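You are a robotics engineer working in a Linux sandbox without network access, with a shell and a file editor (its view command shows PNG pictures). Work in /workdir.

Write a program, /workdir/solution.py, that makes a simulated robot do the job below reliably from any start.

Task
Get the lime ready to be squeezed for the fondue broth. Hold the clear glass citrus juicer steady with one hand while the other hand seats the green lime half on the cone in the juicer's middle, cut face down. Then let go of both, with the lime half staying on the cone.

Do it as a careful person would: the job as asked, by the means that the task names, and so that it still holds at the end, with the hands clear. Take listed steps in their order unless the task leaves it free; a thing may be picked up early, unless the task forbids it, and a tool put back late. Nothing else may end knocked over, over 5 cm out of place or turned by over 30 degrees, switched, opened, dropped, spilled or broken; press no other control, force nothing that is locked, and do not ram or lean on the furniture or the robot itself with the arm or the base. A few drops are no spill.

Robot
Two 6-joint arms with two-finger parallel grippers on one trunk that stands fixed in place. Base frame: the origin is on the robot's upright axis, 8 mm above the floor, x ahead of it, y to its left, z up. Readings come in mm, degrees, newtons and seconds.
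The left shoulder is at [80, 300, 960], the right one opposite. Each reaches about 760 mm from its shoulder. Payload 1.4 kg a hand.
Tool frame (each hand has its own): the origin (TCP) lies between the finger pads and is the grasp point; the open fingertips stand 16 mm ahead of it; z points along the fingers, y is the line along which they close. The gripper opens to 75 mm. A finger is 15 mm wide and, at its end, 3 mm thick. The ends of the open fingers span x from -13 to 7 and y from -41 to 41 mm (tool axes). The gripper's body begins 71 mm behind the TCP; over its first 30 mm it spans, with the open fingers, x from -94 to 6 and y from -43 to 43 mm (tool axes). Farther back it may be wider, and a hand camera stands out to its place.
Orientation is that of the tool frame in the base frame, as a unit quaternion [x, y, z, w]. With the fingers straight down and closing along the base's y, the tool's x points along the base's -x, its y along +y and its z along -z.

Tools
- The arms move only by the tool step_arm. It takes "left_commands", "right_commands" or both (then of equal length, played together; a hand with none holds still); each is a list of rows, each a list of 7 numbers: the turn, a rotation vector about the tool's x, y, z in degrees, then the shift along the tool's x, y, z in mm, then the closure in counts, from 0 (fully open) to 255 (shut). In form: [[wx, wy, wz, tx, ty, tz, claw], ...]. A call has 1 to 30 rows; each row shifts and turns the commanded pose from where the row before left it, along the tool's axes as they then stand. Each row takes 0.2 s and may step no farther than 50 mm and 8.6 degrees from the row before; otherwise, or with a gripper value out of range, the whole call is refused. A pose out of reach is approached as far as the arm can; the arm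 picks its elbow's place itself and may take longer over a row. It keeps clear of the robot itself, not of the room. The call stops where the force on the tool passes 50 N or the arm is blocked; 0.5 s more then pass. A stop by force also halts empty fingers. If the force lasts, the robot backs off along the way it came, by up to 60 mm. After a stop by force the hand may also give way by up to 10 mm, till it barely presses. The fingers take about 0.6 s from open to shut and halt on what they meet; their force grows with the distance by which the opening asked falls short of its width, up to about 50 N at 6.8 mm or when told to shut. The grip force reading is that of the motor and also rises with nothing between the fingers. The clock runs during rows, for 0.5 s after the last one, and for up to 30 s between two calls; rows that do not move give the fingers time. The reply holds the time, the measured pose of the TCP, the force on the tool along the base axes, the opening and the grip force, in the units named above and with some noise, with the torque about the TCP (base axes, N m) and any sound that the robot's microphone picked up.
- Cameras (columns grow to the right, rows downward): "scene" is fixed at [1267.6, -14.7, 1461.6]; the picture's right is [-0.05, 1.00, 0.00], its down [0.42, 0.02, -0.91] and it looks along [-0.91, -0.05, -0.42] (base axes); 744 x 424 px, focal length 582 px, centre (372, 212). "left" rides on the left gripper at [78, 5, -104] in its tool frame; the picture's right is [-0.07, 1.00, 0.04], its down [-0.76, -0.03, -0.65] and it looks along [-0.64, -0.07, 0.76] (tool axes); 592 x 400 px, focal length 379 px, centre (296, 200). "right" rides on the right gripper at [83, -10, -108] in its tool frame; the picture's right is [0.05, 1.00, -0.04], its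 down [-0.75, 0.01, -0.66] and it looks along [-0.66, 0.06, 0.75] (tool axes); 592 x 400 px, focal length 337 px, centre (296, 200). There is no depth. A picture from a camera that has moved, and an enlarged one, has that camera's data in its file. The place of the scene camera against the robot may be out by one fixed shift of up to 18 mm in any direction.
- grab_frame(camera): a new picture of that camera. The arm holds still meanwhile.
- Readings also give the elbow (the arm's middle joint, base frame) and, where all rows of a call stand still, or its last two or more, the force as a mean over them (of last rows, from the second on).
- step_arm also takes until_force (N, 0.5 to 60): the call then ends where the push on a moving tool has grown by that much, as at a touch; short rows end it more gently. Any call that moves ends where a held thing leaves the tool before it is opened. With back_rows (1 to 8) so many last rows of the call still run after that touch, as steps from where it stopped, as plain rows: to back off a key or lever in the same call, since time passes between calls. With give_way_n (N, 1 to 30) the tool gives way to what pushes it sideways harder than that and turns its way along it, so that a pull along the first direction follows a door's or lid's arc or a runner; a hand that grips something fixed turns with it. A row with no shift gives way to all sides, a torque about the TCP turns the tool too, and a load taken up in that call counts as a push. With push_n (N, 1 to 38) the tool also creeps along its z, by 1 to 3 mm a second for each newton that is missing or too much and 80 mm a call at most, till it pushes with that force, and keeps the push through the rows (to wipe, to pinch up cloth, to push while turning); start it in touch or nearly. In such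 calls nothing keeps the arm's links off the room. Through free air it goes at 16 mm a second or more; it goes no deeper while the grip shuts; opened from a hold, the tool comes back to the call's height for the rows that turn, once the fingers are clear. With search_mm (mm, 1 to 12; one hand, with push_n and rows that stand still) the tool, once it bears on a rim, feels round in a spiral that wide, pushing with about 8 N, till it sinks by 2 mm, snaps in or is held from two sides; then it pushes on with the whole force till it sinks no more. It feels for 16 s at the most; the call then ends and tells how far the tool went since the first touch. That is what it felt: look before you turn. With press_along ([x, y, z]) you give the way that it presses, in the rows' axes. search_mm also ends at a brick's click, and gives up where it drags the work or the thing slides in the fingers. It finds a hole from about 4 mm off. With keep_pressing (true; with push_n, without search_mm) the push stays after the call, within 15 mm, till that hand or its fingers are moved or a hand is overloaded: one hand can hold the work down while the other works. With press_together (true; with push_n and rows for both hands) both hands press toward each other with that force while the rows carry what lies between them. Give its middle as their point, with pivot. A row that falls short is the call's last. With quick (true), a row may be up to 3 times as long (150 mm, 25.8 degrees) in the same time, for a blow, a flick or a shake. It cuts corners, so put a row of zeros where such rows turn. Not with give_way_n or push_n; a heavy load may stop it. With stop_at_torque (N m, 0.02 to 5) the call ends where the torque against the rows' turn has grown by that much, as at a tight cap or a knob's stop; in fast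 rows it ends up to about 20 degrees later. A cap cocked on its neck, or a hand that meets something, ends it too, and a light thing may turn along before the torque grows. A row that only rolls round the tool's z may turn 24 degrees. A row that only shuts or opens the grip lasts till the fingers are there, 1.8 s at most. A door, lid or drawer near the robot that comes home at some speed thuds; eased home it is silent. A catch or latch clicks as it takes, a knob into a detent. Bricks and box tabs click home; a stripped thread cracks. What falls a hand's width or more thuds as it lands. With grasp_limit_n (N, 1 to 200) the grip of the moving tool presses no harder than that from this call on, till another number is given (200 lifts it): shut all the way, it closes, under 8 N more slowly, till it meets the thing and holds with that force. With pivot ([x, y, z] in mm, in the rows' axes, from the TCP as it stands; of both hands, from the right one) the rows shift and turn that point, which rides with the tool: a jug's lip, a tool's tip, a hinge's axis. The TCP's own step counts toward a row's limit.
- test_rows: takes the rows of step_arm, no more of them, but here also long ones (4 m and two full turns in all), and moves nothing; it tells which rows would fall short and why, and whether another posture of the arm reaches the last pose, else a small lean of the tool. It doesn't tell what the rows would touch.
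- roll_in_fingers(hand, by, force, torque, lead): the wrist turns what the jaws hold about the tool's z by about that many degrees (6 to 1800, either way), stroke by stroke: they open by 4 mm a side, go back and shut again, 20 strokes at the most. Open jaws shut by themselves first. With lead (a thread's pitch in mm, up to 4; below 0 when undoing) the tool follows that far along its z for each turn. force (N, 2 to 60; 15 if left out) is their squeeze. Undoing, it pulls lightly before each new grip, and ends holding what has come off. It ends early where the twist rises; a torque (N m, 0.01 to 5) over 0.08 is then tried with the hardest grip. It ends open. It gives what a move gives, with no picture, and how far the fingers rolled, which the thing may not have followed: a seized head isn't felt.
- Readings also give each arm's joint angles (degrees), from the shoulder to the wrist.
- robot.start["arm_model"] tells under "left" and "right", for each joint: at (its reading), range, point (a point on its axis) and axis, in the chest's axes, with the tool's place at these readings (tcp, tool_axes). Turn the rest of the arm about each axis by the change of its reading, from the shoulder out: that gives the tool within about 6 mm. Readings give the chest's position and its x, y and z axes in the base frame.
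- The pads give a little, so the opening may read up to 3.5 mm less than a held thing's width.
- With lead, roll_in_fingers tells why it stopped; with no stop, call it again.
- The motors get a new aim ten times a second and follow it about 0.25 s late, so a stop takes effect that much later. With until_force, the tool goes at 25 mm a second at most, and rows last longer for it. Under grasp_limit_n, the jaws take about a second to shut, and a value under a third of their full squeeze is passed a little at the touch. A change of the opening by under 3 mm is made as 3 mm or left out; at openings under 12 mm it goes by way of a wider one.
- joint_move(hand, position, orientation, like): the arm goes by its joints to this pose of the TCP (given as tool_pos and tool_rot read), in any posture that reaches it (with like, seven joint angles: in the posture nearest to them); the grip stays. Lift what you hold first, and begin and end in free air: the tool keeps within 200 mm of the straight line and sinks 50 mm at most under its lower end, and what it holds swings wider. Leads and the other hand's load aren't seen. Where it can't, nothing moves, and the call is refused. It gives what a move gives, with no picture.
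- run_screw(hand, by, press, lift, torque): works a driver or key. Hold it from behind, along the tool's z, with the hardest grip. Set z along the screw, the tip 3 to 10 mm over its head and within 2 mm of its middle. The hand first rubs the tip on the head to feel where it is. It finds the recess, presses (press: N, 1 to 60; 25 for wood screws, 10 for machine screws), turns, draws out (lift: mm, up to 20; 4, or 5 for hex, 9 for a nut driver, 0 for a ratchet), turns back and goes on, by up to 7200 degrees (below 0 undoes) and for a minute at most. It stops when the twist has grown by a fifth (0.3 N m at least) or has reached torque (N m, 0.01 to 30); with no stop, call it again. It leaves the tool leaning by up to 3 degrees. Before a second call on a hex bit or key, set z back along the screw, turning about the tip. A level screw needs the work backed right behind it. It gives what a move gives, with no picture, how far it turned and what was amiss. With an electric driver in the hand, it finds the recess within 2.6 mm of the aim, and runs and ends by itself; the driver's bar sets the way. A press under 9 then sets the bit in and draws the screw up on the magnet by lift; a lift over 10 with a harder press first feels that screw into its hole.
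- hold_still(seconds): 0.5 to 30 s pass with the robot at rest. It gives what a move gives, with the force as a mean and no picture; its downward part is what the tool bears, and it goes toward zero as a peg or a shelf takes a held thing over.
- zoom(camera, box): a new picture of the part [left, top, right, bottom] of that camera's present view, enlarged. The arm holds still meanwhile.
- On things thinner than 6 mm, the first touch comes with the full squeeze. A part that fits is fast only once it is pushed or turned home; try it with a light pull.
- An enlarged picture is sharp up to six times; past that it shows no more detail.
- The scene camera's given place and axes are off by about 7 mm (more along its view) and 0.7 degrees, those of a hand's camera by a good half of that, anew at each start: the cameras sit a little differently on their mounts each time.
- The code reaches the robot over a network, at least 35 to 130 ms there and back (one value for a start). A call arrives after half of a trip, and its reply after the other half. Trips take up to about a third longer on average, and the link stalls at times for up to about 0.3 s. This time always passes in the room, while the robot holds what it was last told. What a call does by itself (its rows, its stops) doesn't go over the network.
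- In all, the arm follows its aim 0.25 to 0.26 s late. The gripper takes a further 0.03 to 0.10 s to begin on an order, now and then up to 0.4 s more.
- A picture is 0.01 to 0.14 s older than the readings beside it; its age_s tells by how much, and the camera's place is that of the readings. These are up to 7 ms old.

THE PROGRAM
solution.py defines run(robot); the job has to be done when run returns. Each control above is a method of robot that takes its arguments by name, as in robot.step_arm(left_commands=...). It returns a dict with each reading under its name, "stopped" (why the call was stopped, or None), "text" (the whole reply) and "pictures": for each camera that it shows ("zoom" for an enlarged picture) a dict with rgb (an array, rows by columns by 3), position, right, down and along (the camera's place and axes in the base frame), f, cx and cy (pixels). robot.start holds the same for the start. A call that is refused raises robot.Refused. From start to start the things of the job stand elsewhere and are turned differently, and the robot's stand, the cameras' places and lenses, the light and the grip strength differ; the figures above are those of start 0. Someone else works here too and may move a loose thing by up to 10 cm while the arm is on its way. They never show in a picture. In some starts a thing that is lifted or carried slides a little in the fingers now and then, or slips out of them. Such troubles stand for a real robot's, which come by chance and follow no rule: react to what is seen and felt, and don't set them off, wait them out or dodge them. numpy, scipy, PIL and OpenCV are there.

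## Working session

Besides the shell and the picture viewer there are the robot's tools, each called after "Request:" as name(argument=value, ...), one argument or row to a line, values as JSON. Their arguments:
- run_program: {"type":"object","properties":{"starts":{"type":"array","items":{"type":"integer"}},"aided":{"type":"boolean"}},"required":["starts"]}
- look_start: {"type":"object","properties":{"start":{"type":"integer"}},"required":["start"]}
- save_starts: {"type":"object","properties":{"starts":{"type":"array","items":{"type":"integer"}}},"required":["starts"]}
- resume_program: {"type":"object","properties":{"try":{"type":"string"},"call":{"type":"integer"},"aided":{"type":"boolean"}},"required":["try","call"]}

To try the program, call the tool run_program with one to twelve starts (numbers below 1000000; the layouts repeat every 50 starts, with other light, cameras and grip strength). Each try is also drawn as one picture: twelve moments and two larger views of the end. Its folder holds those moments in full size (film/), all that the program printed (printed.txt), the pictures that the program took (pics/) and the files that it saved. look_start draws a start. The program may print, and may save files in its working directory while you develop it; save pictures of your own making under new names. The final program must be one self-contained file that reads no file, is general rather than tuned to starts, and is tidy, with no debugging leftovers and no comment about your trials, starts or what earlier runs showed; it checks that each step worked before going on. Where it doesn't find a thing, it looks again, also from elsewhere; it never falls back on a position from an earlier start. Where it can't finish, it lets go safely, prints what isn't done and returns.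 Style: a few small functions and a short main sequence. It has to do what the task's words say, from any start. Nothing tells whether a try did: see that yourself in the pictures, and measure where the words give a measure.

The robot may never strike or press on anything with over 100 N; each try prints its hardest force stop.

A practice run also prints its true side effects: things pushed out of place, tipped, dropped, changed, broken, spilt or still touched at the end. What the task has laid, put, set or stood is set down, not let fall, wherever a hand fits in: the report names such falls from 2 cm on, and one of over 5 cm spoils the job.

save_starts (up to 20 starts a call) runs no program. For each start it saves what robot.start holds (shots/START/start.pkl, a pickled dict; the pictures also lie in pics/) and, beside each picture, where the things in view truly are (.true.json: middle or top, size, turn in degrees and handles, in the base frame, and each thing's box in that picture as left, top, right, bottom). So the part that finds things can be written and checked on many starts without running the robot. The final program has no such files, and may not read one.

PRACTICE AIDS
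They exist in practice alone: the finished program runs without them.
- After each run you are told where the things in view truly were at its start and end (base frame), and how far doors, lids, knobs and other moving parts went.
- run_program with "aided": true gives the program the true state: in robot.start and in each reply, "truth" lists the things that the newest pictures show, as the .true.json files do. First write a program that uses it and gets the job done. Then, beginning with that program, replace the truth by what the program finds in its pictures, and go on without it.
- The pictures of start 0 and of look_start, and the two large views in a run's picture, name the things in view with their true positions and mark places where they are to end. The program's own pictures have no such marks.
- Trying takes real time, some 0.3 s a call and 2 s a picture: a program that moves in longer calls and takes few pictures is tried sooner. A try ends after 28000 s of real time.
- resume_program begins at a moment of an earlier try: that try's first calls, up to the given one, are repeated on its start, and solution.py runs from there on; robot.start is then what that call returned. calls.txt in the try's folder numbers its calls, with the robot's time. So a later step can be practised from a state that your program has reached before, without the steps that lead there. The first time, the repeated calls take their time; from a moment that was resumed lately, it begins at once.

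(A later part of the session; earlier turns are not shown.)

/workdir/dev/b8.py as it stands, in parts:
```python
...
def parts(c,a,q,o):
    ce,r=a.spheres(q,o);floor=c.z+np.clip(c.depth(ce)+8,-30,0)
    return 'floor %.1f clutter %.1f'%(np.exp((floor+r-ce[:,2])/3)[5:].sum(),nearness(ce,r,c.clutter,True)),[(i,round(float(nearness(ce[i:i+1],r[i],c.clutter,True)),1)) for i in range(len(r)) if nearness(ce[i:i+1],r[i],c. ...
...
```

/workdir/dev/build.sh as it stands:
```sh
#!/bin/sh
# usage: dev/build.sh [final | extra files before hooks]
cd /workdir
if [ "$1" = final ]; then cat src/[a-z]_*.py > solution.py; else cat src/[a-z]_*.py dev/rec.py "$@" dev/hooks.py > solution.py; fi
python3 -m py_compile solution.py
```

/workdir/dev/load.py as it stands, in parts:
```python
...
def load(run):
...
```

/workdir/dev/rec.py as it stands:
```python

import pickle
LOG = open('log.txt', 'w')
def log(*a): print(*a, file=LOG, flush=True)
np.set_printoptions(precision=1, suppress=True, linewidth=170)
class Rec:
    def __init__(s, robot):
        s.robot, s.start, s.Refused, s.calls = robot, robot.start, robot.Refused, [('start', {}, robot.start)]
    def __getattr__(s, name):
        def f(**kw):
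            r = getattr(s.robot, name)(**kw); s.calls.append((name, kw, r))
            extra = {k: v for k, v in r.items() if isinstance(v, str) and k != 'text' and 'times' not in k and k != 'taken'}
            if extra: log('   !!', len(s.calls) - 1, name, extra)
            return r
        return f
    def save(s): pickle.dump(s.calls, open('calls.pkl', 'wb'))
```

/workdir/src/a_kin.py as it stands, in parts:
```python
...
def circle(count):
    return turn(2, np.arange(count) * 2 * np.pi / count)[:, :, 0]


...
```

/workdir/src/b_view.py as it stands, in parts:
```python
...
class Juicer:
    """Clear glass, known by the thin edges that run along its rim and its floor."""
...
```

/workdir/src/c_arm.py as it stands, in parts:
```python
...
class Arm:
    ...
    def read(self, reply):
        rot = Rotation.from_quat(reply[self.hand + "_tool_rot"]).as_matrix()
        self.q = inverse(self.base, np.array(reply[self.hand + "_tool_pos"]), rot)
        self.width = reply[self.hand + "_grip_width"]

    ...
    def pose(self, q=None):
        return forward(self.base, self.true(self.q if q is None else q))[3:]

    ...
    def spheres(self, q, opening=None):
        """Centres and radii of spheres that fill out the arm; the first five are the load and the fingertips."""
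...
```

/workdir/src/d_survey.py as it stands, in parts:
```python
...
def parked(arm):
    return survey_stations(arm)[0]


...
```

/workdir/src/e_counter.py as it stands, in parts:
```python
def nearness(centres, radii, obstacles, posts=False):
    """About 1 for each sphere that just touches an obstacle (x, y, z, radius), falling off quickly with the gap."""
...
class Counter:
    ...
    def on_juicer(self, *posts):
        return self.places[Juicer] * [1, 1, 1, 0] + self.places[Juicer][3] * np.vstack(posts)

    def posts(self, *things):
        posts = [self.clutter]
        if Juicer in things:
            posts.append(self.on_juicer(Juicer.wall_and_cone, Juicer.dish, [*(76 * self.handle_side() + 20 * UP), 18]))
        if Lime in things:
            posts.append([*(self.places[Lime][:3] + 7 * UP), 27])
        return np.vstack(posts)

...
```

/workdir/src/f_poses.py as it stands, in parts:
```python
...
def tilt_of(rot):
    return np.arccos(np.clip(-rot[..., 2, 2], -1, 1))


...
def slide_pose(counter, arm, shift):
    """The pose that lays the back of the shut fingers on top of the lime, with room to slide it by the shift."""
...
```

View /workdir/runs/045_start39/film.png

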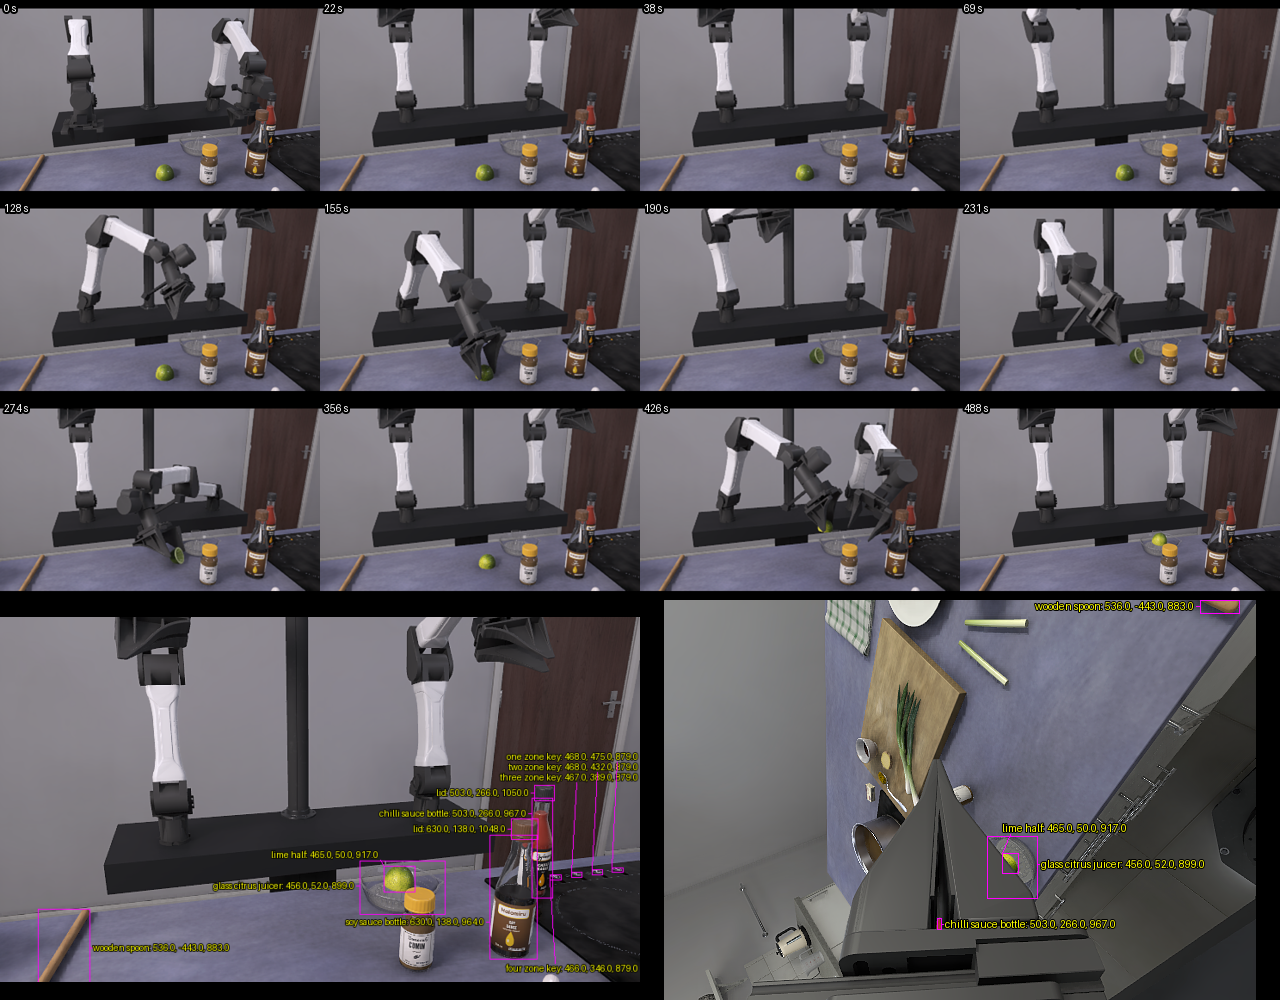

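View /workdir/runs/045_start35/film.png

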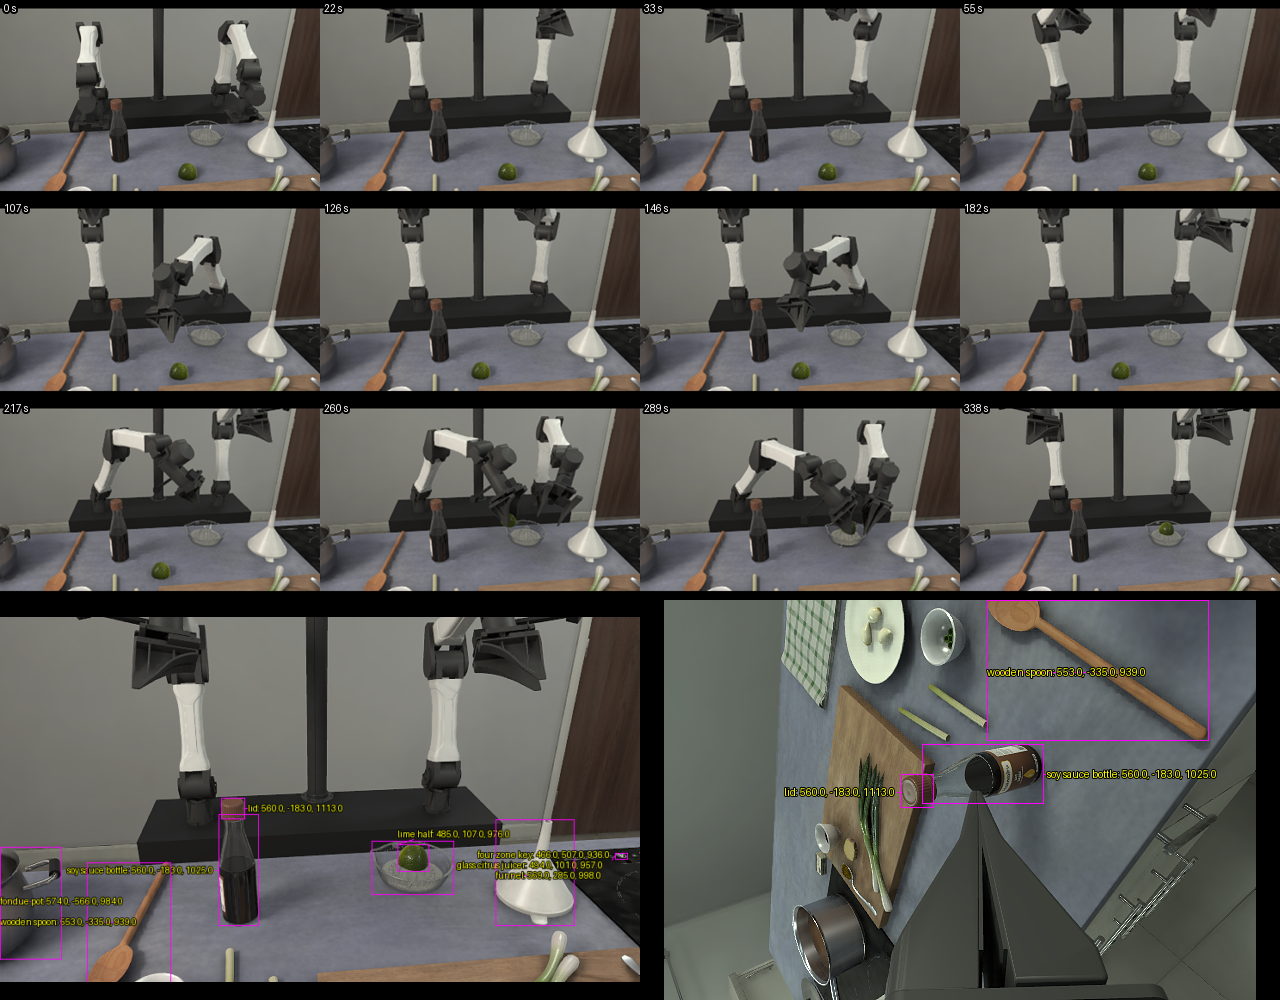

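Request:
run_program(
  starts=[40,41,42,43,44],
)

```text
start 40: the program ran to its end; ended at 259 s after 153 calls; force stops 0; side effects: none; picture: runs/046_start40/film.png
truly, at the start (base frame, mm): glass citrus juicer middle [676.0, -46.0, 951.0], turned -43.0 degrees; lime half middle [610.0, -233.0, 941.0], turned -90.0 degrees; juicer cone top [669.0, -54.0, 954.0], turned 96.0 degrees; lemongrass stalk middle [624.0, -446.0, 929.0], turned -65.0 degrees; lemongrass stalk middle [614.0, -548.0, 929.0], turned -63.0 degrees
truly, at the end (base frame, mm): glass citrus juicer middle [677.0, -43.0, 951.0], turned -47.0 degrees; lime half middle [670.0, -51.0, 970.0], turned -47.0 degrees; juicer cone top [669.0, -50.0, 954.0], turned 92.0 degrees; lemongrass stalk middle [624.0, -446.0, 929.0], turned -65.0 degrees; lid middle [781.0, -236.0, 1095.0], turned -14.0 degrees
truly, parts that move: top utensil unit drawer slides from 0 (shut) to 493 (open) mm: 0 at the start, 0 to 0 on the way, 0 at the end; spring onion leaf turns from -70 (shut) to 70 (open) degrees: 0 at the start, 0 to 0 on the way, 0 at the end; spring onion leaf turns from -70 (shut) to 70 (open) degrees: 0 at the start, 0 to 0 on the way, 0 at the end; second utensil unit drawer slides from 0 (shut) to 493 (open) mm: 0 at the start, 0 to 0 on the way, 0 at the end; spring onion leaf turns from -70 (shut) to 70 (open) degrees: 0 at the start, 0 to 0 on the way, 0 at the end; spring onion leaf turns from -70 (shut) to 70 (open) degrees: -0 at the start, -0 to -0 on the way, -0 at the end; spring onion leaf turns from -70 (shut) to 70 (open) degrees: -0 at the start, -0 to -0 on the way, -0 at the end; spring onion leaf turns from -70 (shut) to 70 (open) degrees: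 -0 at the start, -0 to -0 on the way, -0 at the end
The lime half sits on the cone.

start 41: the program ran to its end; ended at 245 s after 145 calls; force stops 0; side effects: none; picture: runs/046_start41/film.png
truly, at the start (base frame, mm): glass citrus juicer middle [496.0, 45.0, 983.0], turned 72.0 degrees; lime half middle [615.0, -164.0, 973.0], turned -101.0 degrees; juicer cone top [505.0, 42.0, 986.0], turned -149.0 degrees; four zone key middle [379.0, 401.0, 962.0], slid to -0.0 (shut 0.0, open 2.0); three zone key middle [374.0, 448.0, 962.0], slid to -0.0 (shut 0.0, open 2.0); cumin jar middle [549.0, 207.0, 1010.0], turned -139.0 degrees; lid middle [549.0, 207.0, 1057.0], turned -139.0 degrees; pepper mill middle [530.0, -347.0, 1058.0], turned -22.0 degrees; plus key middle [360.0, 617.0, 962.0], slid to -0.0 (shut 0.0, open 2.0); wooden spoon middle [544.0, -463.0, 964.0], turned -1.0 degrees; fondue pot middle [586.0, -701.0, 1012.0], turned -65.0 degrees; top utensil unit drawer middle [579.0, 35.0, 827.0], slid to 0.0 (shut 0.0, open 507.0); spring onion middle [700.0, 98.0, 989.0], turned -80.0 degrees
truly, at the end (base frame, mm): glass citrus juicer middle [489.0, 47.0, 983.0], turned 65.0 degrees; lime half middle [499.0, 43.0, 1003.0], turned -35.0 degrees; juicer cone top [499.0, 43.0, 986.0], turned -156.0 degrees; pepper mill middle [530.0, -347.0, 1058.0], turned -22.0 degrees; lid middle [549.0, 207.0, 1057.0], turned -139.0 degrees; cumin jar middle [549.0, 207.0, 1010.0], turned -139.0 degrees; wooden spoon middle [544.0, -463.0, 964.0], turned -1.0 degrees; lemongrass stalk middle [669.0, -314.0, 961.0], turned 28.0 degrees; plus key middle [360.0, 617.0, 962.0], slid to -0.0 (shut 0.0, open 2.0); lemongrass stalk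 middle [702.0, -246.0, 961.0], turned -1.0 degrees; small garnish bowl middle [741.0, -382.0, 976.0], turned -85.0 degrees
truly, parts that move: four zone key slides from 0 (shut) to 2 (open) mm: -0 at the start, -0 to -0 on the way, -0 at the end; three zone key slides from 0 (shut) to 2 (open) mm: -0 at the start, -0 to -0 on the way, -0 at the end; plus key slides from 0 (shut) to 2 (open) mm: -0 at the start, -0 to -0 on the way, -0 at the end; top utensil unit drawer slides from 0 (shut) to 507 (open) mm: 0 at the start, 0 to 0 on the way, 0 at the end; two zone key slides from 0 (shut) to 2 (open) mm: -0 at the start, -0 to -0 on the way, -0 at the end; spring onion leaf turns from -70 (shut) to 70 (open) degrees: 0 at the start, 0 to 0 on the way, 0 at the end; spring onion leaf turns from -70 (shut) to 70 (open) degrees: 0 at the start, 0 to 0 on the way, 0 at the end; spring onion leaf turns from -70 (shut) to 70 (open) degrees: -0 at the start, -0 to -0 on the way, -0 at the end
The lime half sits on the cone.

start 42: the program ran to its end; ended at 107 s after 79 calls; force stops 0; side effects: none; picture: runs/046_start42/film.png
truly, at the start (base frame, mm): glass citrus juicer middle [648.0, 137.0, 967.0], turned -132.0 degrees; lime half middle [748.0, -2.0, 957.0], turned 177.0 degrees; juicer cone top [640.0, 143.0, 969.0], turned 7.0 degrees; washing-up liquid bottle middle [619.0, -181.0, 1056.0], turned 59.0 degrees; wooden spoon middle [726.0, -374.0, 949.0], turned -2.0 degrees; coriander jar middle [617.0, -22.0, 992.0], turned -156.0 degrees; lid middle [619.0, -181.0, 1165.0], turned 59.0 degrees; lid middle [617.0, -22.0, 1038.0], turned -156.0 degrees; paprika jar middle [780.0, 300.0, 992.0], turned 113.0 degrees; lid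 middle [780.0, 300.0, 1038.0], turned 113.0 degrees; top utensil unit drawer middle [770.0, 108.0, 815.0], slid to 0.0 (shut 0.0, open 491.0); store cupboard door middle [601.0, -462.0, 537.0], turned to 0.0 degrees (shut 0.0, open 108.0)
truly, at the end (base frame, mm): glass citrus juicer middle [648.0, 137.0, 967.0], turned -132.0 degrees; lime half middle [748.0, -2.0, 957.0], turned 177.0 degrees; juicer cone top [640.0, 143.0, 969.0], turned 7.0 degrees; lid middle [619.0, -181.0, 1165.0], turned 59.0 degrees; washing-up liquid bottle middle [619.0, -181.0, 1056.0], turned 59.0 degrees; lid middle [617.0, -22.0, 1038.0], turned -156.0 degrees; lid middle [780.0, 300.0, 1038.0], turned 113.0 degrees
truly, parts that move: top utensil unit drawer slides from 0 (shut) to 491 (open) mm: 0 at the start, 0 to 0 on the way, 0 at the end; store cupboard door turns from 0 (shut) to 108 (open) degrees: 0 at the start, 0 to 0 on the way, 0 at the end
Not done: the lime half isn't seated on the cone: neither hand can reach it

start 43: the program ran to its end; ended at 238 s after 147 calls; force stops 0; side effects: none; picture: runs/046_start43/film.png
truly, at the start (base frame, mm): glass citrus juicer middle [494.0, -60.0, 853.0], turned -95.0 degrees; lime half middle [458.0, -231.0, 844.0], turned 57.0 degrees; juicer cone top [485.0, -59.0, 856.0], turned 44.0 degrees; four zone key middle [350.0, 335.0, 834.0], slid to -0.0 (shut 0.0, open 1.0); three zone key middle [349.0, 376.0, 834.0], slid to -0.0 (shut 0.0, open 1.0); two zone key middle [349.0, 418.0, 834.0], slid to -0.0 (shut 0.0, open 1.0); one zone key middle [349.0, 460.0, 834.0], slid to -0.0 (shut 0.0, open 1.0); lid middle [513.0, 171.0, 917.0], turned -57.0 degrees; coriander jar middle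 [513.0, 171.0, 876.0], turned -57.0 degrees; lemongrass stalk middle [540.0, -302.0, 834.0], turned 19.0 degrees; plus key middle [348.0, 523.0, 834.0], slid to -0.0 (shut 0.0, open 1.0); wooden spoon middle [435.0, -421.0, 837.0], turned -6.0 degrees; lemongrass stalk middle [566.0, -251.0, 834.0], turned 9.0 degrees; small garnish bowl middle [630.0, -387.0, 847.0], turned -62.0 degrees; saucepan middle [609.0, 380.0, 883.0], turned 152.0 degrees; spring onion middle [596.0, 71.0, 858.0], turned -89.0 degrees
truly, at the end (base frame, mm): glass citrus juicer middle [495.0, -60.0, 853.0], turned -94.0 degrees; lime half middle [487.0, -59.0, 870.0], turned 82.0 degrees; juicer cone top [486.0, -59.0, 856.0], turned 45.0 degrees; lid middle [513.0, 171.0, 917.0], turned -57.0 degrees; four zone key middle [350.0, 335.0, 834.0], slid to -0.0 (shut 0.0, open 1.0); coriander jar middle [513.0, 171.0, 876.0], turned -57.0 degrees; wooden spoon middle [435.0, -421.0, 837.0], turned -6.0 degrees; lemongrass stalk middle [540.0, -302.0, 834.0], turned 19.0 degrees
truly, parts that move: four zone key slides from 0 (shut) to 1 (open) mm: -0 at the start, -0 to -0 on the way, -0 at the end; three zone key slides from 0 (shut) to 1 (open) mm: -0 at the start, -0 to -0 on the way, -0 at the end; two zone key slides from 0 (shut) to 1 (open) mm: -0 at the start, -0 to -0 on the way, -0 at the end; one zone key slides from 0 (shut) to 1 (open) mm: -0 at the start, -0 to -0 on the way, -0 at the end; plus key slides from 0 (shut) to 1 (open) mm: -0 at the start, -0 to -0 on the way, -0 at the end; spring onion leaf turns from -70 (shut) to 70 (open) degrees: 0 at the start, 0 to 0 on the way, 0 at the end; top utensil unit drawer slides from 0 (shut) to 438 (open) mm: 0 at the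 start, 0 to 0 on the way, 0 at the end; spring onion leaf turns from -70 (shut) to 70 (open) degrees: 0 at the start, 0 to 0 on the way, 0 at the end
The lime half sits on the cone.

start 44: the program ran to its end; ended at 357 s after 200 calls; force stops 0; side effects: none; picture: runs/046_start44/film.png
truly, at the start (base frame, mm): glass citrus juicer middle [418.0, -52.0, 872.0], turned -2.0 degrees; lime half middle [454.0, -309.0, 863.0], turned 146.0 degrees; juicer cone top [418.0, -61.0, 874.0], turned 137.0 degrees; four zone key middle [441.0, 293.0, 852.0], slid to -0.0 (shut 0.0, open 1.0); three zone key middle [446.0, 335.0, 852.0], slid to -0.0 (shut 0.0, open 1.0); two zone key middle [451.0, 377.0, 852.0], slid to -0.0 (shut 0.0, open 1.0); turmeric jar middle [334.0, -413.0, 895.0], turned 18.0 degrees; one zone key middle [456.0, 420.0, 852.0], slid to -0.0 (shut 0.0, open 1.0); lid middle [334.0, -413.0, 937.0], turned 18.0 degrees; wooden spoon middle [439.0, -423.0, 855.0], turned -62.0 degrees; lemongrass stalk middle [602.0, -309.0, 853.0], turned -15.0 degrees; lemongrass stalk middle [592.0, -379.0, 853.0], turned -3.0 degrees; small garnish bowl middle [613.0, -453.0, 865.0], turned -97.0 degrees; chilli sauce bottle middle [554.0, 61.0, 938.0], turned -150.0 degrees; lid middle [554.0, 61.0, 1023.0], turned -150.0 degrees; top utensil unit drawer middle [549.0, -61.0, 733.0], slid to 0.0 (shut 0.0, open 449.0)
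truly, at the end (base frame, mm): glass citrus juicer middle [416.0, -51.0, 872.0], turned -1.0 degrees; lime half middle [415.0, -60.0, 889.0], turned 122.0 degrees; juicer cone top [416.0, -61.0, 874.0], turned 138.0 degrees; lid middle [334.0, -413.0, 937.0], turned 18.0 degrees; turmeric jar middle [334.0, -413.0, 895.0], turned 18.0 degrees; lid middle [554.0, 61.0, 1023.0], turned -150.0 degrees; three zone key middle [446.0, 335.0, 852.0], slid to -0.0 (shut 0.0, open 1.0); four zone key middle [441.0, 293.0, 852.0], slid to -0.0 (shut 0.0, open 1.0); two zone key middle [451.0, 377.0, 852.0], slid to -0.0 (shut 0.0, open 1.0); one zone key middle [456.0, 420.0, 852.0], slid to -0.0 (shut 0.0, open 1.0); wooden spoon middle [439.0, -423.0, 855.0], turned -62.0 degrees; lemongrass stalk middle [592.0, -379.0, 853.0], turned -3.0 degrees; lemongrass stalk middle [602.0, -309.0, 853.0], turned -15.0 degrees
truly, parts that move: four zone key slides from 0 (shut) to 1 (open) mm: -0 at the start, -0 to -0 on the way, -0 at the end; three zone key slides from 0 (shut) to 1 (open) mm: -0 at the start, -0 to -0 on the way, -0 at the end; two zone key slides from 0 (shut) to 1 (open) mm: -0 at the start, -0 to -0 on the way, -0 at the end; one zone key slides from 0 (shut) to 1 (open) mm: -0 at the start, -0 to -0 on the way, -0 at the end; top utensil unit drawer slides from 0 (shut) to 449 (open) mm: 0 at the start, 0 to 0 on the way, 0 at the end; spring onion leaf turns from -70 (shut) to 70 (open) degrees: 0 at the start, 0 to 0 on the way, 0 at the end; spring onion leaf turns from -70 (shut) to 70 (open) degrees: 0 at the start, 0 to 0 on the way, 0 at the end; spring onion leaf turns from -70 (shut) to 70 (open) degrees: -0.1 at the start, -0.1 to -0.1 on the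 way, -0.1 at the end
The lime half sits on the cone.
```

View /workdir/runs/046_start42/film.png

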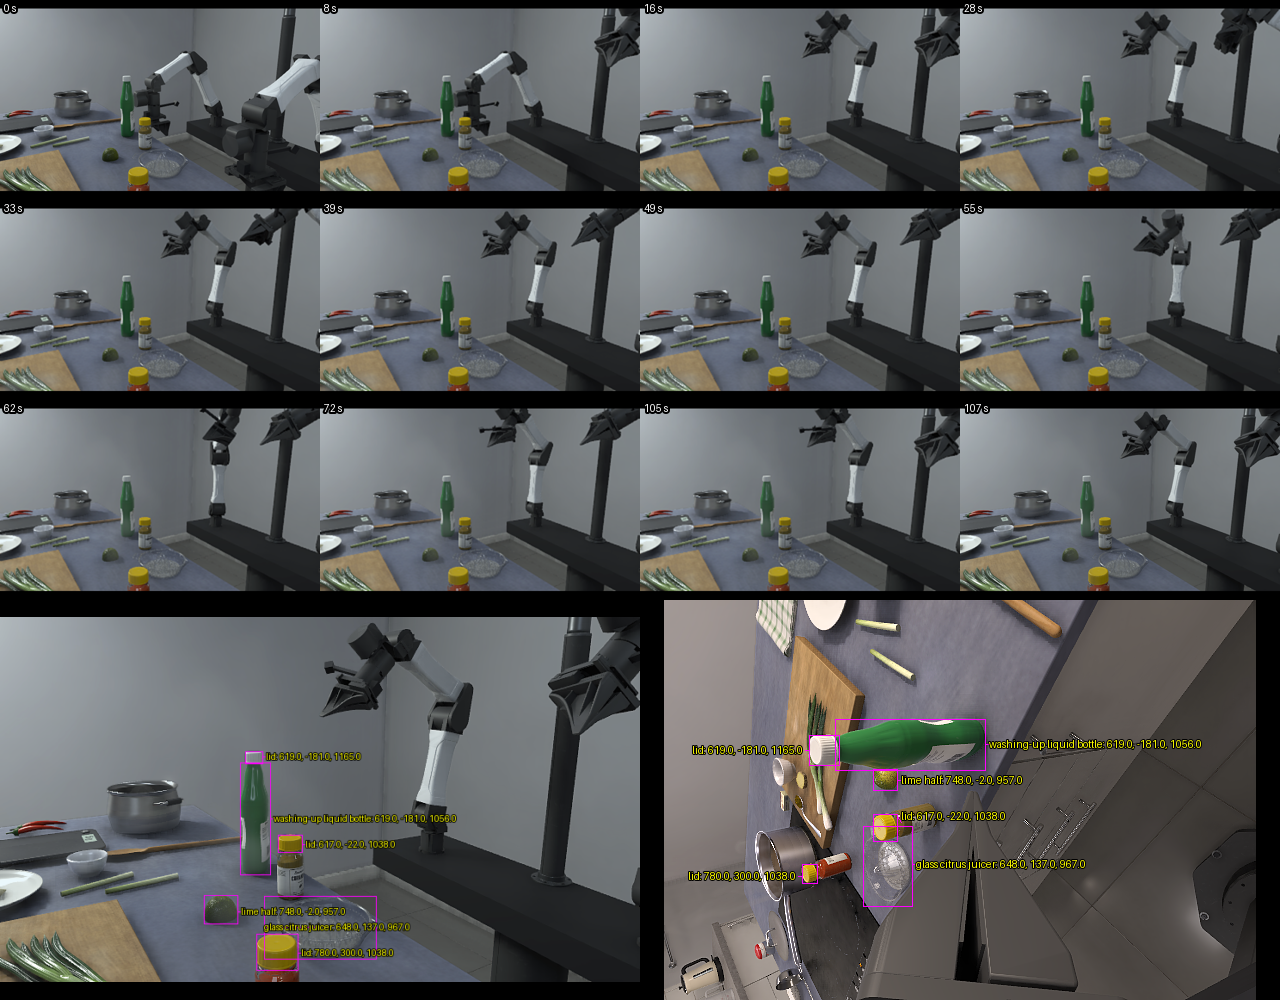

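```bash
cd /workdir && cp solution.py old/solution_046_9of10.py
grep -il "thud\|left the" runs/04[56]_*/calls.txt; head -5 runs/046_start44/calls.txt | cut -c1-200
```

```text
1 1.4 s step_arm
2 8.0 s step_arm
3 9.5 s step_arm
4 16.1 s step_arm
5 17.0 s step_arm
```

View /workdir/runs/046_start44/film.png

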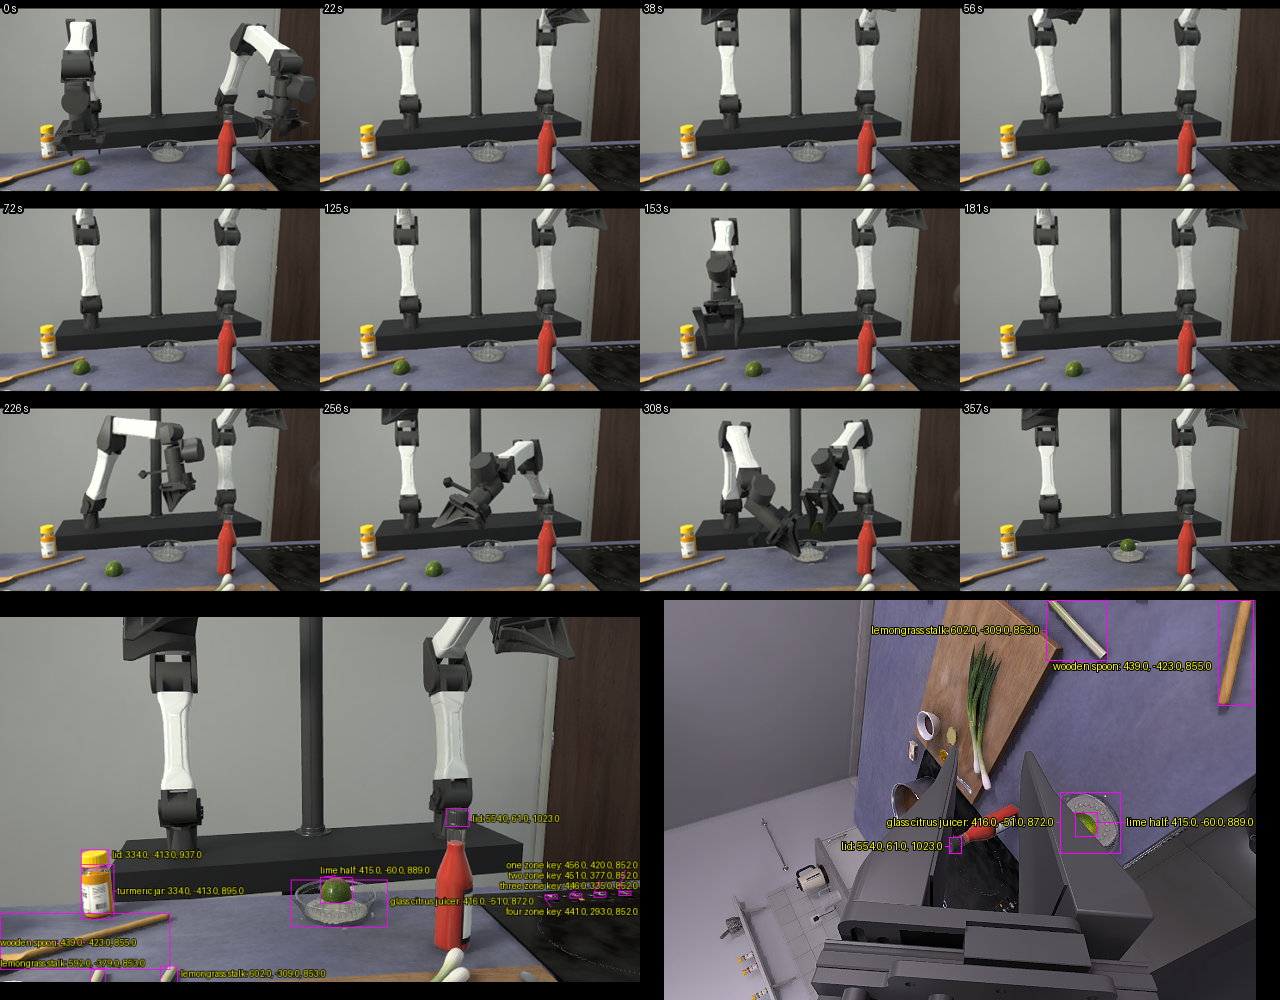

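```bash
cd /workdir && dev/build.sh && tail -3 solution.py
```

```text
hook(G,'hold_juicer',lambda r,c,arm,q,o:(o or snap(arm.pose()[0])) and f'{arm.hand} {r} open {o} {ang(arm,q)} over {arm.miss(q)[2]:.0f} w {arm.width} {st()}')

hook(Counter,'inspect_lean',lambda r,c,arm:f"{np.hypot(*np.r_[c.places[Lime][4:],0,0][:2]):.0f}/{truth().get('lime half',{}).get('tilt')}")
```

Request:
run_program(
  starts=[42,92,142],
  aided=true,
)

```text
start 42: the program ran to its end; ended at 106 s after 79 calls; force stops 0; side effects: none; picture: runs/047_start42/film.png
truly, at the start (base frame, mm): glass citrus juicer middle [648.0, 137.0, 967.0], turned -132.0 degrees; lime half middle [748.0, -2.0, 957.0], turned 177.0 degrees; juicer cone top [640.0, 143.0, 969.0], turned 7.0 degrees; washing-up liquid bottle middle [619.0, -181.0, 1056.0], turned 59.0 degrees; wooden spoon middle [726.0, -374.0, 949.0], turned -2.0 degrees; coriander jar middle [617.0, -22.0, 992.0], turned -156.0 degrees; lid middle [619.0, -181.0, 1165.0], turned 59.0 degrees; lid middle [617.0, -22.0, 1038.0], turned -156.0 degrees; paprika jar middle [780.0, 300.0, 992.0], turned 113.0 degrees; lid middle [780.0, 300.0, 1038.0], turned 113.0 degrees; top utensil unit drawer middle [770.0, 108.0, 815.0], slid to 0.0 (shut 0.0, open 491.0); store cupboard door middle [601.0, -462.0, 537.0], turned to 0.0 degrees (shut 0.0, open 108.0)
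truly, at the end (base frame, mm): glass citrus juicer middle [648.0, 137.0, 967.0], turned -132.0 degrees; lime half middle [748.0, -2.0, 957.0], turned 177.0 degrees; juicer cone top [640.0, 143.0, 969.0], turned 7.0 degrees; lid middle [619.0, -181.0, 1165.0], turned 59.0 degrees; washing-up liquid bottle middle [619.0, -181.0, 1056.0], turned 59.0 degrees; lid middle [617.0, -22.0, 1038.0], turned -156.0 degrees; lid middle [780.0, 300.0, 1038.0], turned 113.0 degrees
truly, parts that move: top utensil unit drawer slides from 0 (shut) to 491 (open) mm: 0 at the start, 0 to 0 on the way, 0 at the end; store cupboard door turns from 0 (shut) to 108 (open) degrees: 0 at the start, 0 to 0 on the way, 0 at the end
Not done: the lime half isn't seated on the cone: neither hand can reach it

start 92: the program ran to its end; ended at 103 s after 79 calls; force stops 0; side effects: none; picture: runs/047_start92/film.png
truly, at the start (base frame, mm): glass citrus juicer middle [648.0, 137.0, 967.0], turned -132.0 degrees; lime half middle [748.0, -2.0, 957.0], turned 177.0 degrees; juicer cone top [640.0, 143.0, 969.0], turned 7.0 degrees; four zone key middle [584.0, 466.0, 945.0], slid to -0.0 (shut 0.0, open 2.0); washing-up liquid bottle middle [619.0, -181.0, 1056.0], turned 59.0 degrees; wooden spoon middle [726.0, -374.0, 949.0], turned -2.0 degrees; coriander jar middle [617.0, -22.0, 992.0], turned -156.0 degrees; lid middle [619.0, -181.0, 1165.0], turned 59.0 degrees; lid middle [617.0, -22.0, 1038.0], turned -156.0 degrees; paprika jar middle [780.0, 300.0, 992.0], turned 113.0 degrees; lid middle [780.0, 300.0, 1038.0], turned 113.0 degrees; top utensil unit drawer middle [770.0, 108.0, 815.0], slid to 0.0 (shut 0.0, open 491.0); store cupboard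 door middle [601.0, -462.0, 537.0], turned to 0.0 degrees (shut 0.0, open 108.0)
truly, at the end (base frame, mm): glass citrus juicer middle [648.0, 137.0, 967.0], turned -132.0 degrees; lime half middle [748.0, -2.0, 957.0], turned 177.0 degrees; juicer cone top [640.0, 143.0, 969.0], turned 7.0 degrees; lid middle [619.0, -181.0, 1165.0], turned 59.0 degrees; washing-up liquid bottle middle [619.0, -181.0, 1056.0], turned 59.0 degrees; four zone key middle [584.0, 466.0, 945.0], slid to -0.0 (shut 0.0, open 2.0); lid middle [617.0, -22.0, 1038.0], turned -156.0 degrees; lid middle [780.0, 300.0, 1038.0], turned 113.0 degrees
truly, parts that move: four zone key slides from 0 (shut) to 2 (open) mm: -0 at the start, -0 to -0 on the way, -0 at the end; top utensil unit drawer slides from 0 (shut) to 491 (open) mm: 0 at the start, 0 to 0 on the way, 0 at the end; store cupboard door turns from 0 (shut) to 108 (open) degrees: 0 at the start, 0 to 0 on the way, 0 at the end
Not done: the lime half isn't seated on the cone: neither hand can reach it

start 142: the program ran to its end; ended at 101 s after 80 calls; force stops 0; side effects: none; picture: runs/047_start142/film.png
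truly, at the start (base frame, mm): glass citrus juicer middle [648.0, 137.0, 967.0], turned -132.0 degrees; lime half middle [748.0, -2.0, 957.0], turned 177.0 degrees; juicer cone top [640.0, 143.0, 969.0], turned 7.0 degrees; four zone key middle [584.0, 466.0, 945.0], slid to -0.0 (shut 0.0, open 2.0); three zone key middle [581.0, 513.0, 945.0], slid to -0.0 (shut 0.0, open 2.0); washing-up liquid bottle middle [619.0, -181.0, 1056.0], turned 59.0 degrees; wooden spoon middle [726.0, -374.0, 949.0], turned -2.0 degrees; coriander jar middle [617.0, -22.0, 992.0], turned -156.0 degrees; lid middle [619.0, -181.0, 1165.0], turned 59.0 degrees; lid middle [617.0, -22.0, 1038.0], turned -156.0 degrees; paprika jar middle [780.0, 300.0, 992.0], turned 113.0 degrees; lid middle [780.0, 300.0, 1038.0], turned 113.0 degrees; top utensil unit drawer middle [770.0, 108.0, 815.0], slid to 0.0 (shut 0.0, open 491.0); store cupboard door middle [601.0, -462.0, 537.0], turned to 0.0 degrees (shut 0.0, open 108.0)
truly, at the end (base frame, mm): glass citrus juicer middle [648.0, 137.0, 967.0], turned -132.0 degrees; lime half middle [748.0, -2.0, 957.0], turned 177.0 degrees; juicer cone top [640.0, 143.0, 969.0], turned 7.0 degrees; lid middle [619.0, -181.0, 1165.0], turned 59.0 degrees; washing-up liquid bottle middle [619.0, -181.0, 1056.0], turned 59.0 degrees; four zone key middle [584.0, 466.0, 945.0], slid to -0.0 (shut 0.0, open 2.0); three zone key middle [581.0, 513.0, 945.0], slid to -0.0 (shut 0.0, open 2.0); lid middle [617.0, -22.0, 1038.0], turned -156.0 degrees; lid middle [780.0, 300.0, 1038.0], turned 113.0 degrees
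truly, parts that move: four zone key slides from 0 (shut) to 2 (open) mm: -0 at the start, -0 to -0 on the way, -0 at the end; three zone key slides from 0 (shut) to 2 (open) mm: -0 at the start, -0 to -0 on the way, -0 at the end; top utensil unit drawer slides from 0 (shut) to 491 (open) mm: 0 at the start, 0 to 0 on the way, 0 at the end; store cupboard door turns from 0 (shut) to 108 (open) degrees: 0 at the start, 0 to 0 on the way, 0 at the end
Not done: the lime half isn't seated on the cone: neither hand can reach it
```

```bash
cd /workdir && for s in 42 92 142; do cut -c1-170 runs/047_start$s/log.txt | tail -16; echo; done
cat > dev/f1.py <<'E'
exec(open('dev/b8.py').read().split("if __name__=='__main__':\n  ims")[0])
ims=[]
for run in sys.argv[1:]:
    C,c=load(run);l,r=c.arms
    for a in c.arms: a.q=a.aim=parked(a)
    im=np.full((700,800,3),255,np.uint8);px=lambda p:(int(400-p[1]),int(900-p[0]))
    for p in c.posts(Juicer,Lime): cv2.circle(im,px(p),int(p[3]),(0,0,255) if p[2]-c.z>100 else (0,160,0),1)
    for a in c.arms:
      for sh in ([0,0,0],[-30,10,0],[-30,-30,0],[-50,10,0],[-70,-10,0],[-50,-70,0]):
        q,cost=slide_pose(c,a,np.array(sh,float));R=a.pose(q)[1]
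        print(run,a.hand,sh,'%.1f'%cost,np.degrees(q),'tilt %.0f'%np.degrees(tilt_of(R)),parts(c,a,q,0),'J %.1f'%nearness(*a.spheres(q,0),c.on_juicer(Juicer.wall_and_cone),True))
        if not any(sh):
          for p,rr in zip(*a.spheres(q,0)): rr>0 and cv2.circle(im,px(p),int(rr),(255,0,0),1)
    for t in {t['name']:t for x in C for t in x[2].get('truth',[])}.values():
        if 'size' in t and 'centre' in t and t['size'][2]>60 and t['size'][0]<130: cv2.circle(im,px(t['centre']),int(t['size'][0]/2),(0,0,0),2)
    ims.append(im)
cv2.imwrite('/tmp/m.png',np.hstack(ims))
E
OMP_NUM_THREADS=1 python3 dev/f1.py 047_start42 047_start92
```

```text
77 sight handle err -2
77 locate Edge 12 reach 110.0 0.09 [522.3 146.9 913.4  -5.8]
77 __init__ z 938.4253452060367 true 940.0 posts 98 tall 50
77 put_pose left cost 0.01 tilt 44 slope -0 q4 0 q5 -3
77 pick_pose left cost 45016973.11 tilt 72 slope -0 q4 0 q5 -3
77 rim_pose right cost 6.45 tilt 72 slope 28 q4 -43 q5 49
77 press_pose right cost 0.21 tilt 68 slope 68 q4 -23 q5 102
77 seating_cost left 6.22
77 put_pose right cost 2.47 tilt 70 slope 14 q4 -12 q5 21
77 pick_pose right cost 2846655.40 tilt 70 slope 0 q4 11 q5 -2
77 rim_pose left cost 0.13 tilt 44 slope -20 q4 -22 q5 -8
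77 press_pose left cost 0.25 tilt 60 slope -60 q4 -40 q5 -64
77 seating_cost right 3.60
77 put_pose right cost 2.47 tilt 70 slope 14 q4 -12 q5 21
77 pick_pose right cost 2846655.40 tilt 70 slope 0 q4 11 q5 -2
77 best_slide left cost 7080.83 [733.3 -13.3] by [-50 -70]

77 sight handle err -2
77 locate Edge 12 reach 110.0 0.07 [523.2 148.  915.1  -6.2]
77 __init__ z 940.1225480849035 true 940.0 posts 89 tall 48
77 put_pose left cost 0.01 tilt 44 slope 0 q4 1 q5 -3
77 pick_pose left cost 37216631907.84 tilt 76 slope 0 q4 13 q5 -6
77 rim_pose right cost 6.58 tilt 72 slope 28 q4 -43 q5 49
77 press_pose right cost 0.22 tilt 68 slope 68 q4 -23 q5 101
77 seating_cost left 6.23
77 put_pose right cost 1.94 tilt 70 slope 9 q4 -12 q5 16
77 pick_pose right cost 374781878.39 tilt 72 slope 0 q4 -0 q5 2
77 rim_pose left cost 0.12 tilt 42 slope -20 q4 -21 q5 -8
77 press_pose left cost 0.31 tilt 60 slope -60 q4 -48 q5 -52
77 seating_cost right 3.06
77 put_pose right cost 1.94 tilt 70 slope 9 q4 -12 q5 16
77 pick_pose right cost 374781878.39 tilt 72 slope 0 q4 -0 q5 2
77 best_slide left cost 20094.06 [744.8  -8.6] by [ -50 -110]

78 sight handle err -2
78 locate Edge 12 reach 110.0 0.07 [522.8 148.7 916.6  -6.1]
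78 __init__ z 941.565459362067 true 940.0 posts 92 tall 50
78 put_pose left cost 0.01 tilt 44 slope -0 q4 0 q5 -3
78 pick_pose left cost 15934497557.00 tilt 74 slope 0 q4 0 q5 -3
78 rim_pose right cost 7.19 tilt 72 slope 28 q4 -42 q5 49
78 press_pose right cost 0.22 tilt 68 slope 68 q4 -22 q5 101
78 seating_cost left 6.23
78 put_pose right cost 2.36 tilt 70 slope 14 q4 -11 q5 21
78 pick_pose right cost 1214804883.94 tilt 72 slope 0 q4 12 q5 -2
78 rim_pose left cost 0.14 tilt 44 slope -20 q4 -22 q5 -8
78 press_pose left cost 0.26 tilt 62 slope -62 q4 -41 q5 -65
78 seating_cost right 3.51
78 put_pose right cost 2.36 tilt 70 slope 14 q4 -11 q5 21
78 pick_pose right cost 1214804883.94 tilt 72 slope 0 q4 12 q5 -2
78 best_slide right cost 10005.26 [742.1  -9.2] by [ -50 -210]

047_start42 left [0, 0, 0] 368.0 [-18.  72.  30.   1. -16. -69.] tilt 76 ('floor 0.0 clutter 70.8', [(19, 21.1), (20, 49.7)]) J 1.1
047_start42 left [-30, 10, 0] 155.0 [-18.  72.  30.   1. -16. -69.] tilt 76 ('floor 0.0 clutter 70.8', [(19, 21.1), (20, 49.7)]) J 1.1
047_start42 left [-30, -30, 0] 1253.6 [-16.  80.  25. -14. -29. -72.] tilt 88 ('floor 62.5 clutter 75.7', [(20, 75.4)]) J 286.5
047_start42 left [-50, 10, 0] 147.2 [-18.  72.  30.   1. -16. -69.] tilt 76 ('floor 0.0 clutter 70.8', [(19, 21.1), (20, 49.7)]) J 1.1
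047_start42 left [-70, -10, 0] 817.9 [-18.  69.  39.  -9. -16. -70.] tilt 80 ('floor 0.2 clutter 76.7', [(19, 19.6), (20, 56.9)]) J 2.9
047_start42 left [-50, -70, 0] 7074.8 [-16.  80.  25. -14. -29. -72.] tilt 88 ('floor 62.5 clutter 75.7', [(20, 75.4)]) J 286.5
047_start42 right [0, 0, 0] 1422.6 [19. 62. 42.  5.  3. 70.] tilt 68 ('floor 0.0 clutter 197.5', [(13, 1.1), (14, 1.1), (17, 0.9), (18, 20.5), (19, 90.1), (20, 79.2), (21, 2.4), (22, 2.1)]) J 0.0
047_start42 right [-30, 10, 0] 2922.3 [19. 67. 31. 13.  3. 70.] tilt 66 ('floor 0.0 clutter 208.4', [(13, 0.8), (14, 1.1), (17, 0.9), (18, 8.8), (19, 112.8), (20, 81.4), (21, 1.4), (22, 1.2)]) J 0.0
047_start42 right [-30, -30, 0] 3143.6 [22. 61. 42.  8. -8. 75.] tilt 66 ('floor 0.0 clutter 485.1', [(13, 2.8), (14, 17.8), (17, 40.9), (18, 26.8), (19, 395.1), (20, 1.6)]) J 0.0
047_start42 right [-50, 10, 0] 7185.0 [ 19.  59.  63. -25.   4.  91.] tilt 80 ('floor 1.0 clutter 848.2', [(13, 2.0), (14, 4.9), (17, 4.3), (18, 668.6), (19, 79.9), (20, 17.4), (21, 69.2), (22, 1.8)]) J 0.0
047_start42 right [-70, -10, 0] 3361.5 [19. 63. 39. 10.  3. 90.] tilt 64 ('floor 0.0 clutter 309.8', [(13, 0.3), (14, 4.1), (17, 0.6), (18, 46.9), (19, 238.9), (20, 13.6), (21, 2.6), (22, 2.8)]) J 0.0
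047_start42 right [-50, -70, 0] 14474.3 [22. 66. 31. 16. -8. 76.] tilt 64 ('floor 0.0 clutter 424.2', [(13, 1.9), (14, 15.6), (17, 39.2), (18, 21.0), (19, 344.7), (20, 1.6)]) J 0.0
047_start92 left [0, 0, 0] 123.1 [-17.  76.  28.  -4. -46.  76.] tilt 82 ('floor 1.6 clutter 5.6', [(11, 0.8), (12, 2.7), (15, 0.4), (16, 1.8)]) J 15.6
047_start92 left [-30, 10, 0] 200.6 [-17.  76.  28.  -4. -46.  76.] tilt 82 ('floor 1.6 clutter 5.6', [(11, 0.8), (12, 2.7), (15, 0.4), (16, 1.8)]) J 15.6
047_start92 left [-30, -30, 0] 1207.8 [-18.  75.  30.  -5. -16. -70.] tilt 80 ('floor 1.8 clutter 124.5', [(19, 1.9), (20, 122.6)]) J 5.4
047_start92 left [-50, 10, 0] 298.6 [-17.  76.  28.  -4. -46.  76.] tilt 82 ('floor 1.6 clutter 5.6', [(11, 0.8), (12, 2.7), (15, 0.4), (16, 1.8)]) J 15.6
047_start92 left [-70, -10, 0] 343.3 [-18.  75.  30.  -5. -16. -70.] tilt 80 ('floor 1.8 clutter 124.5', [(19, 1.9), (20, 122.6)]) J 5.4
047_start92 left [-50, -70, 0] 11802.5 [-18.  73.  34. -11. -16. -71.] tilt 82 ('floor 7.4 clutter 126.6', [(19, 1.9), (20, 124.6)]) J 12.6
047_start92 right [0, 0, 0] 2448.2 [22. 69. 28. 15. -8. 96.] tilt 64 ('floor 0.0 clutter 247.3', [(13, 1.0), (14, 10.9), (17, 33.2), (18, 12.5), (19, 148.0), (21, 0.8), (22, 40.9)]) J 0.0
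047_start92 right [-30, 10, 0] 5933.2 [19. 64. 45. -6.  4. 71.] tilt 74 ('floor 0.1 clutter 2641.1', [(13, 1.0), (14, 0.4), (17, 1.0), (18, 85.9), (19, 1217.5), (20, 55.8), (21, 3.6), (22, 1275.9)]) J 0.0
047_start92 right [-30, -30, 0] 3945.0 [22. 67. 33.  9. -8. 75.] tilt 68 ('floor 0.0 clutter 629.7', [(13, 4.2), (14, 4.5), (17, 49.7), (18, 21.7), (19, 518.7), (20, 0.5), (21, 0.6), (22, 29.8)]) J 0.0
047_start92 right [-50, 10, 0] 10067.3 [19. 70. 30.  7.  4. 70.] tilt 70 ('floor 0.0 clutter 3187.2', [(13, 0.7), (14, 0.4), (17, 0.9), (18, 39.7), (19, 878.6), (20, 55.8), (21, 1.0), (22, 2210.1)]) J 0.0
047_start92 right [-70, -10, 0] 9539.9 [ 19.  66.  37.   9.   3. 110.] tilt 64 ('floor 1.6 clutter 3046.8', [(14, 5.3), (17, 1.0), (18, 88.2), (19, 662.8), (20, 3.1), (21, 0.9), (22, 2285.3)]) J 0.0
047_start92 right [-50, -70, 0] 19132.3 [ 24.  68.  31.  11. -20.  80.] tilt 68 ('floor 0.0 clutter 4997.0', [(13, 17.0), (14, 51.7), (17, 3004.1), (18, 1902.5), (19, 14.5), (21, 6.4), (22, 0.4)]) J 1.0
```

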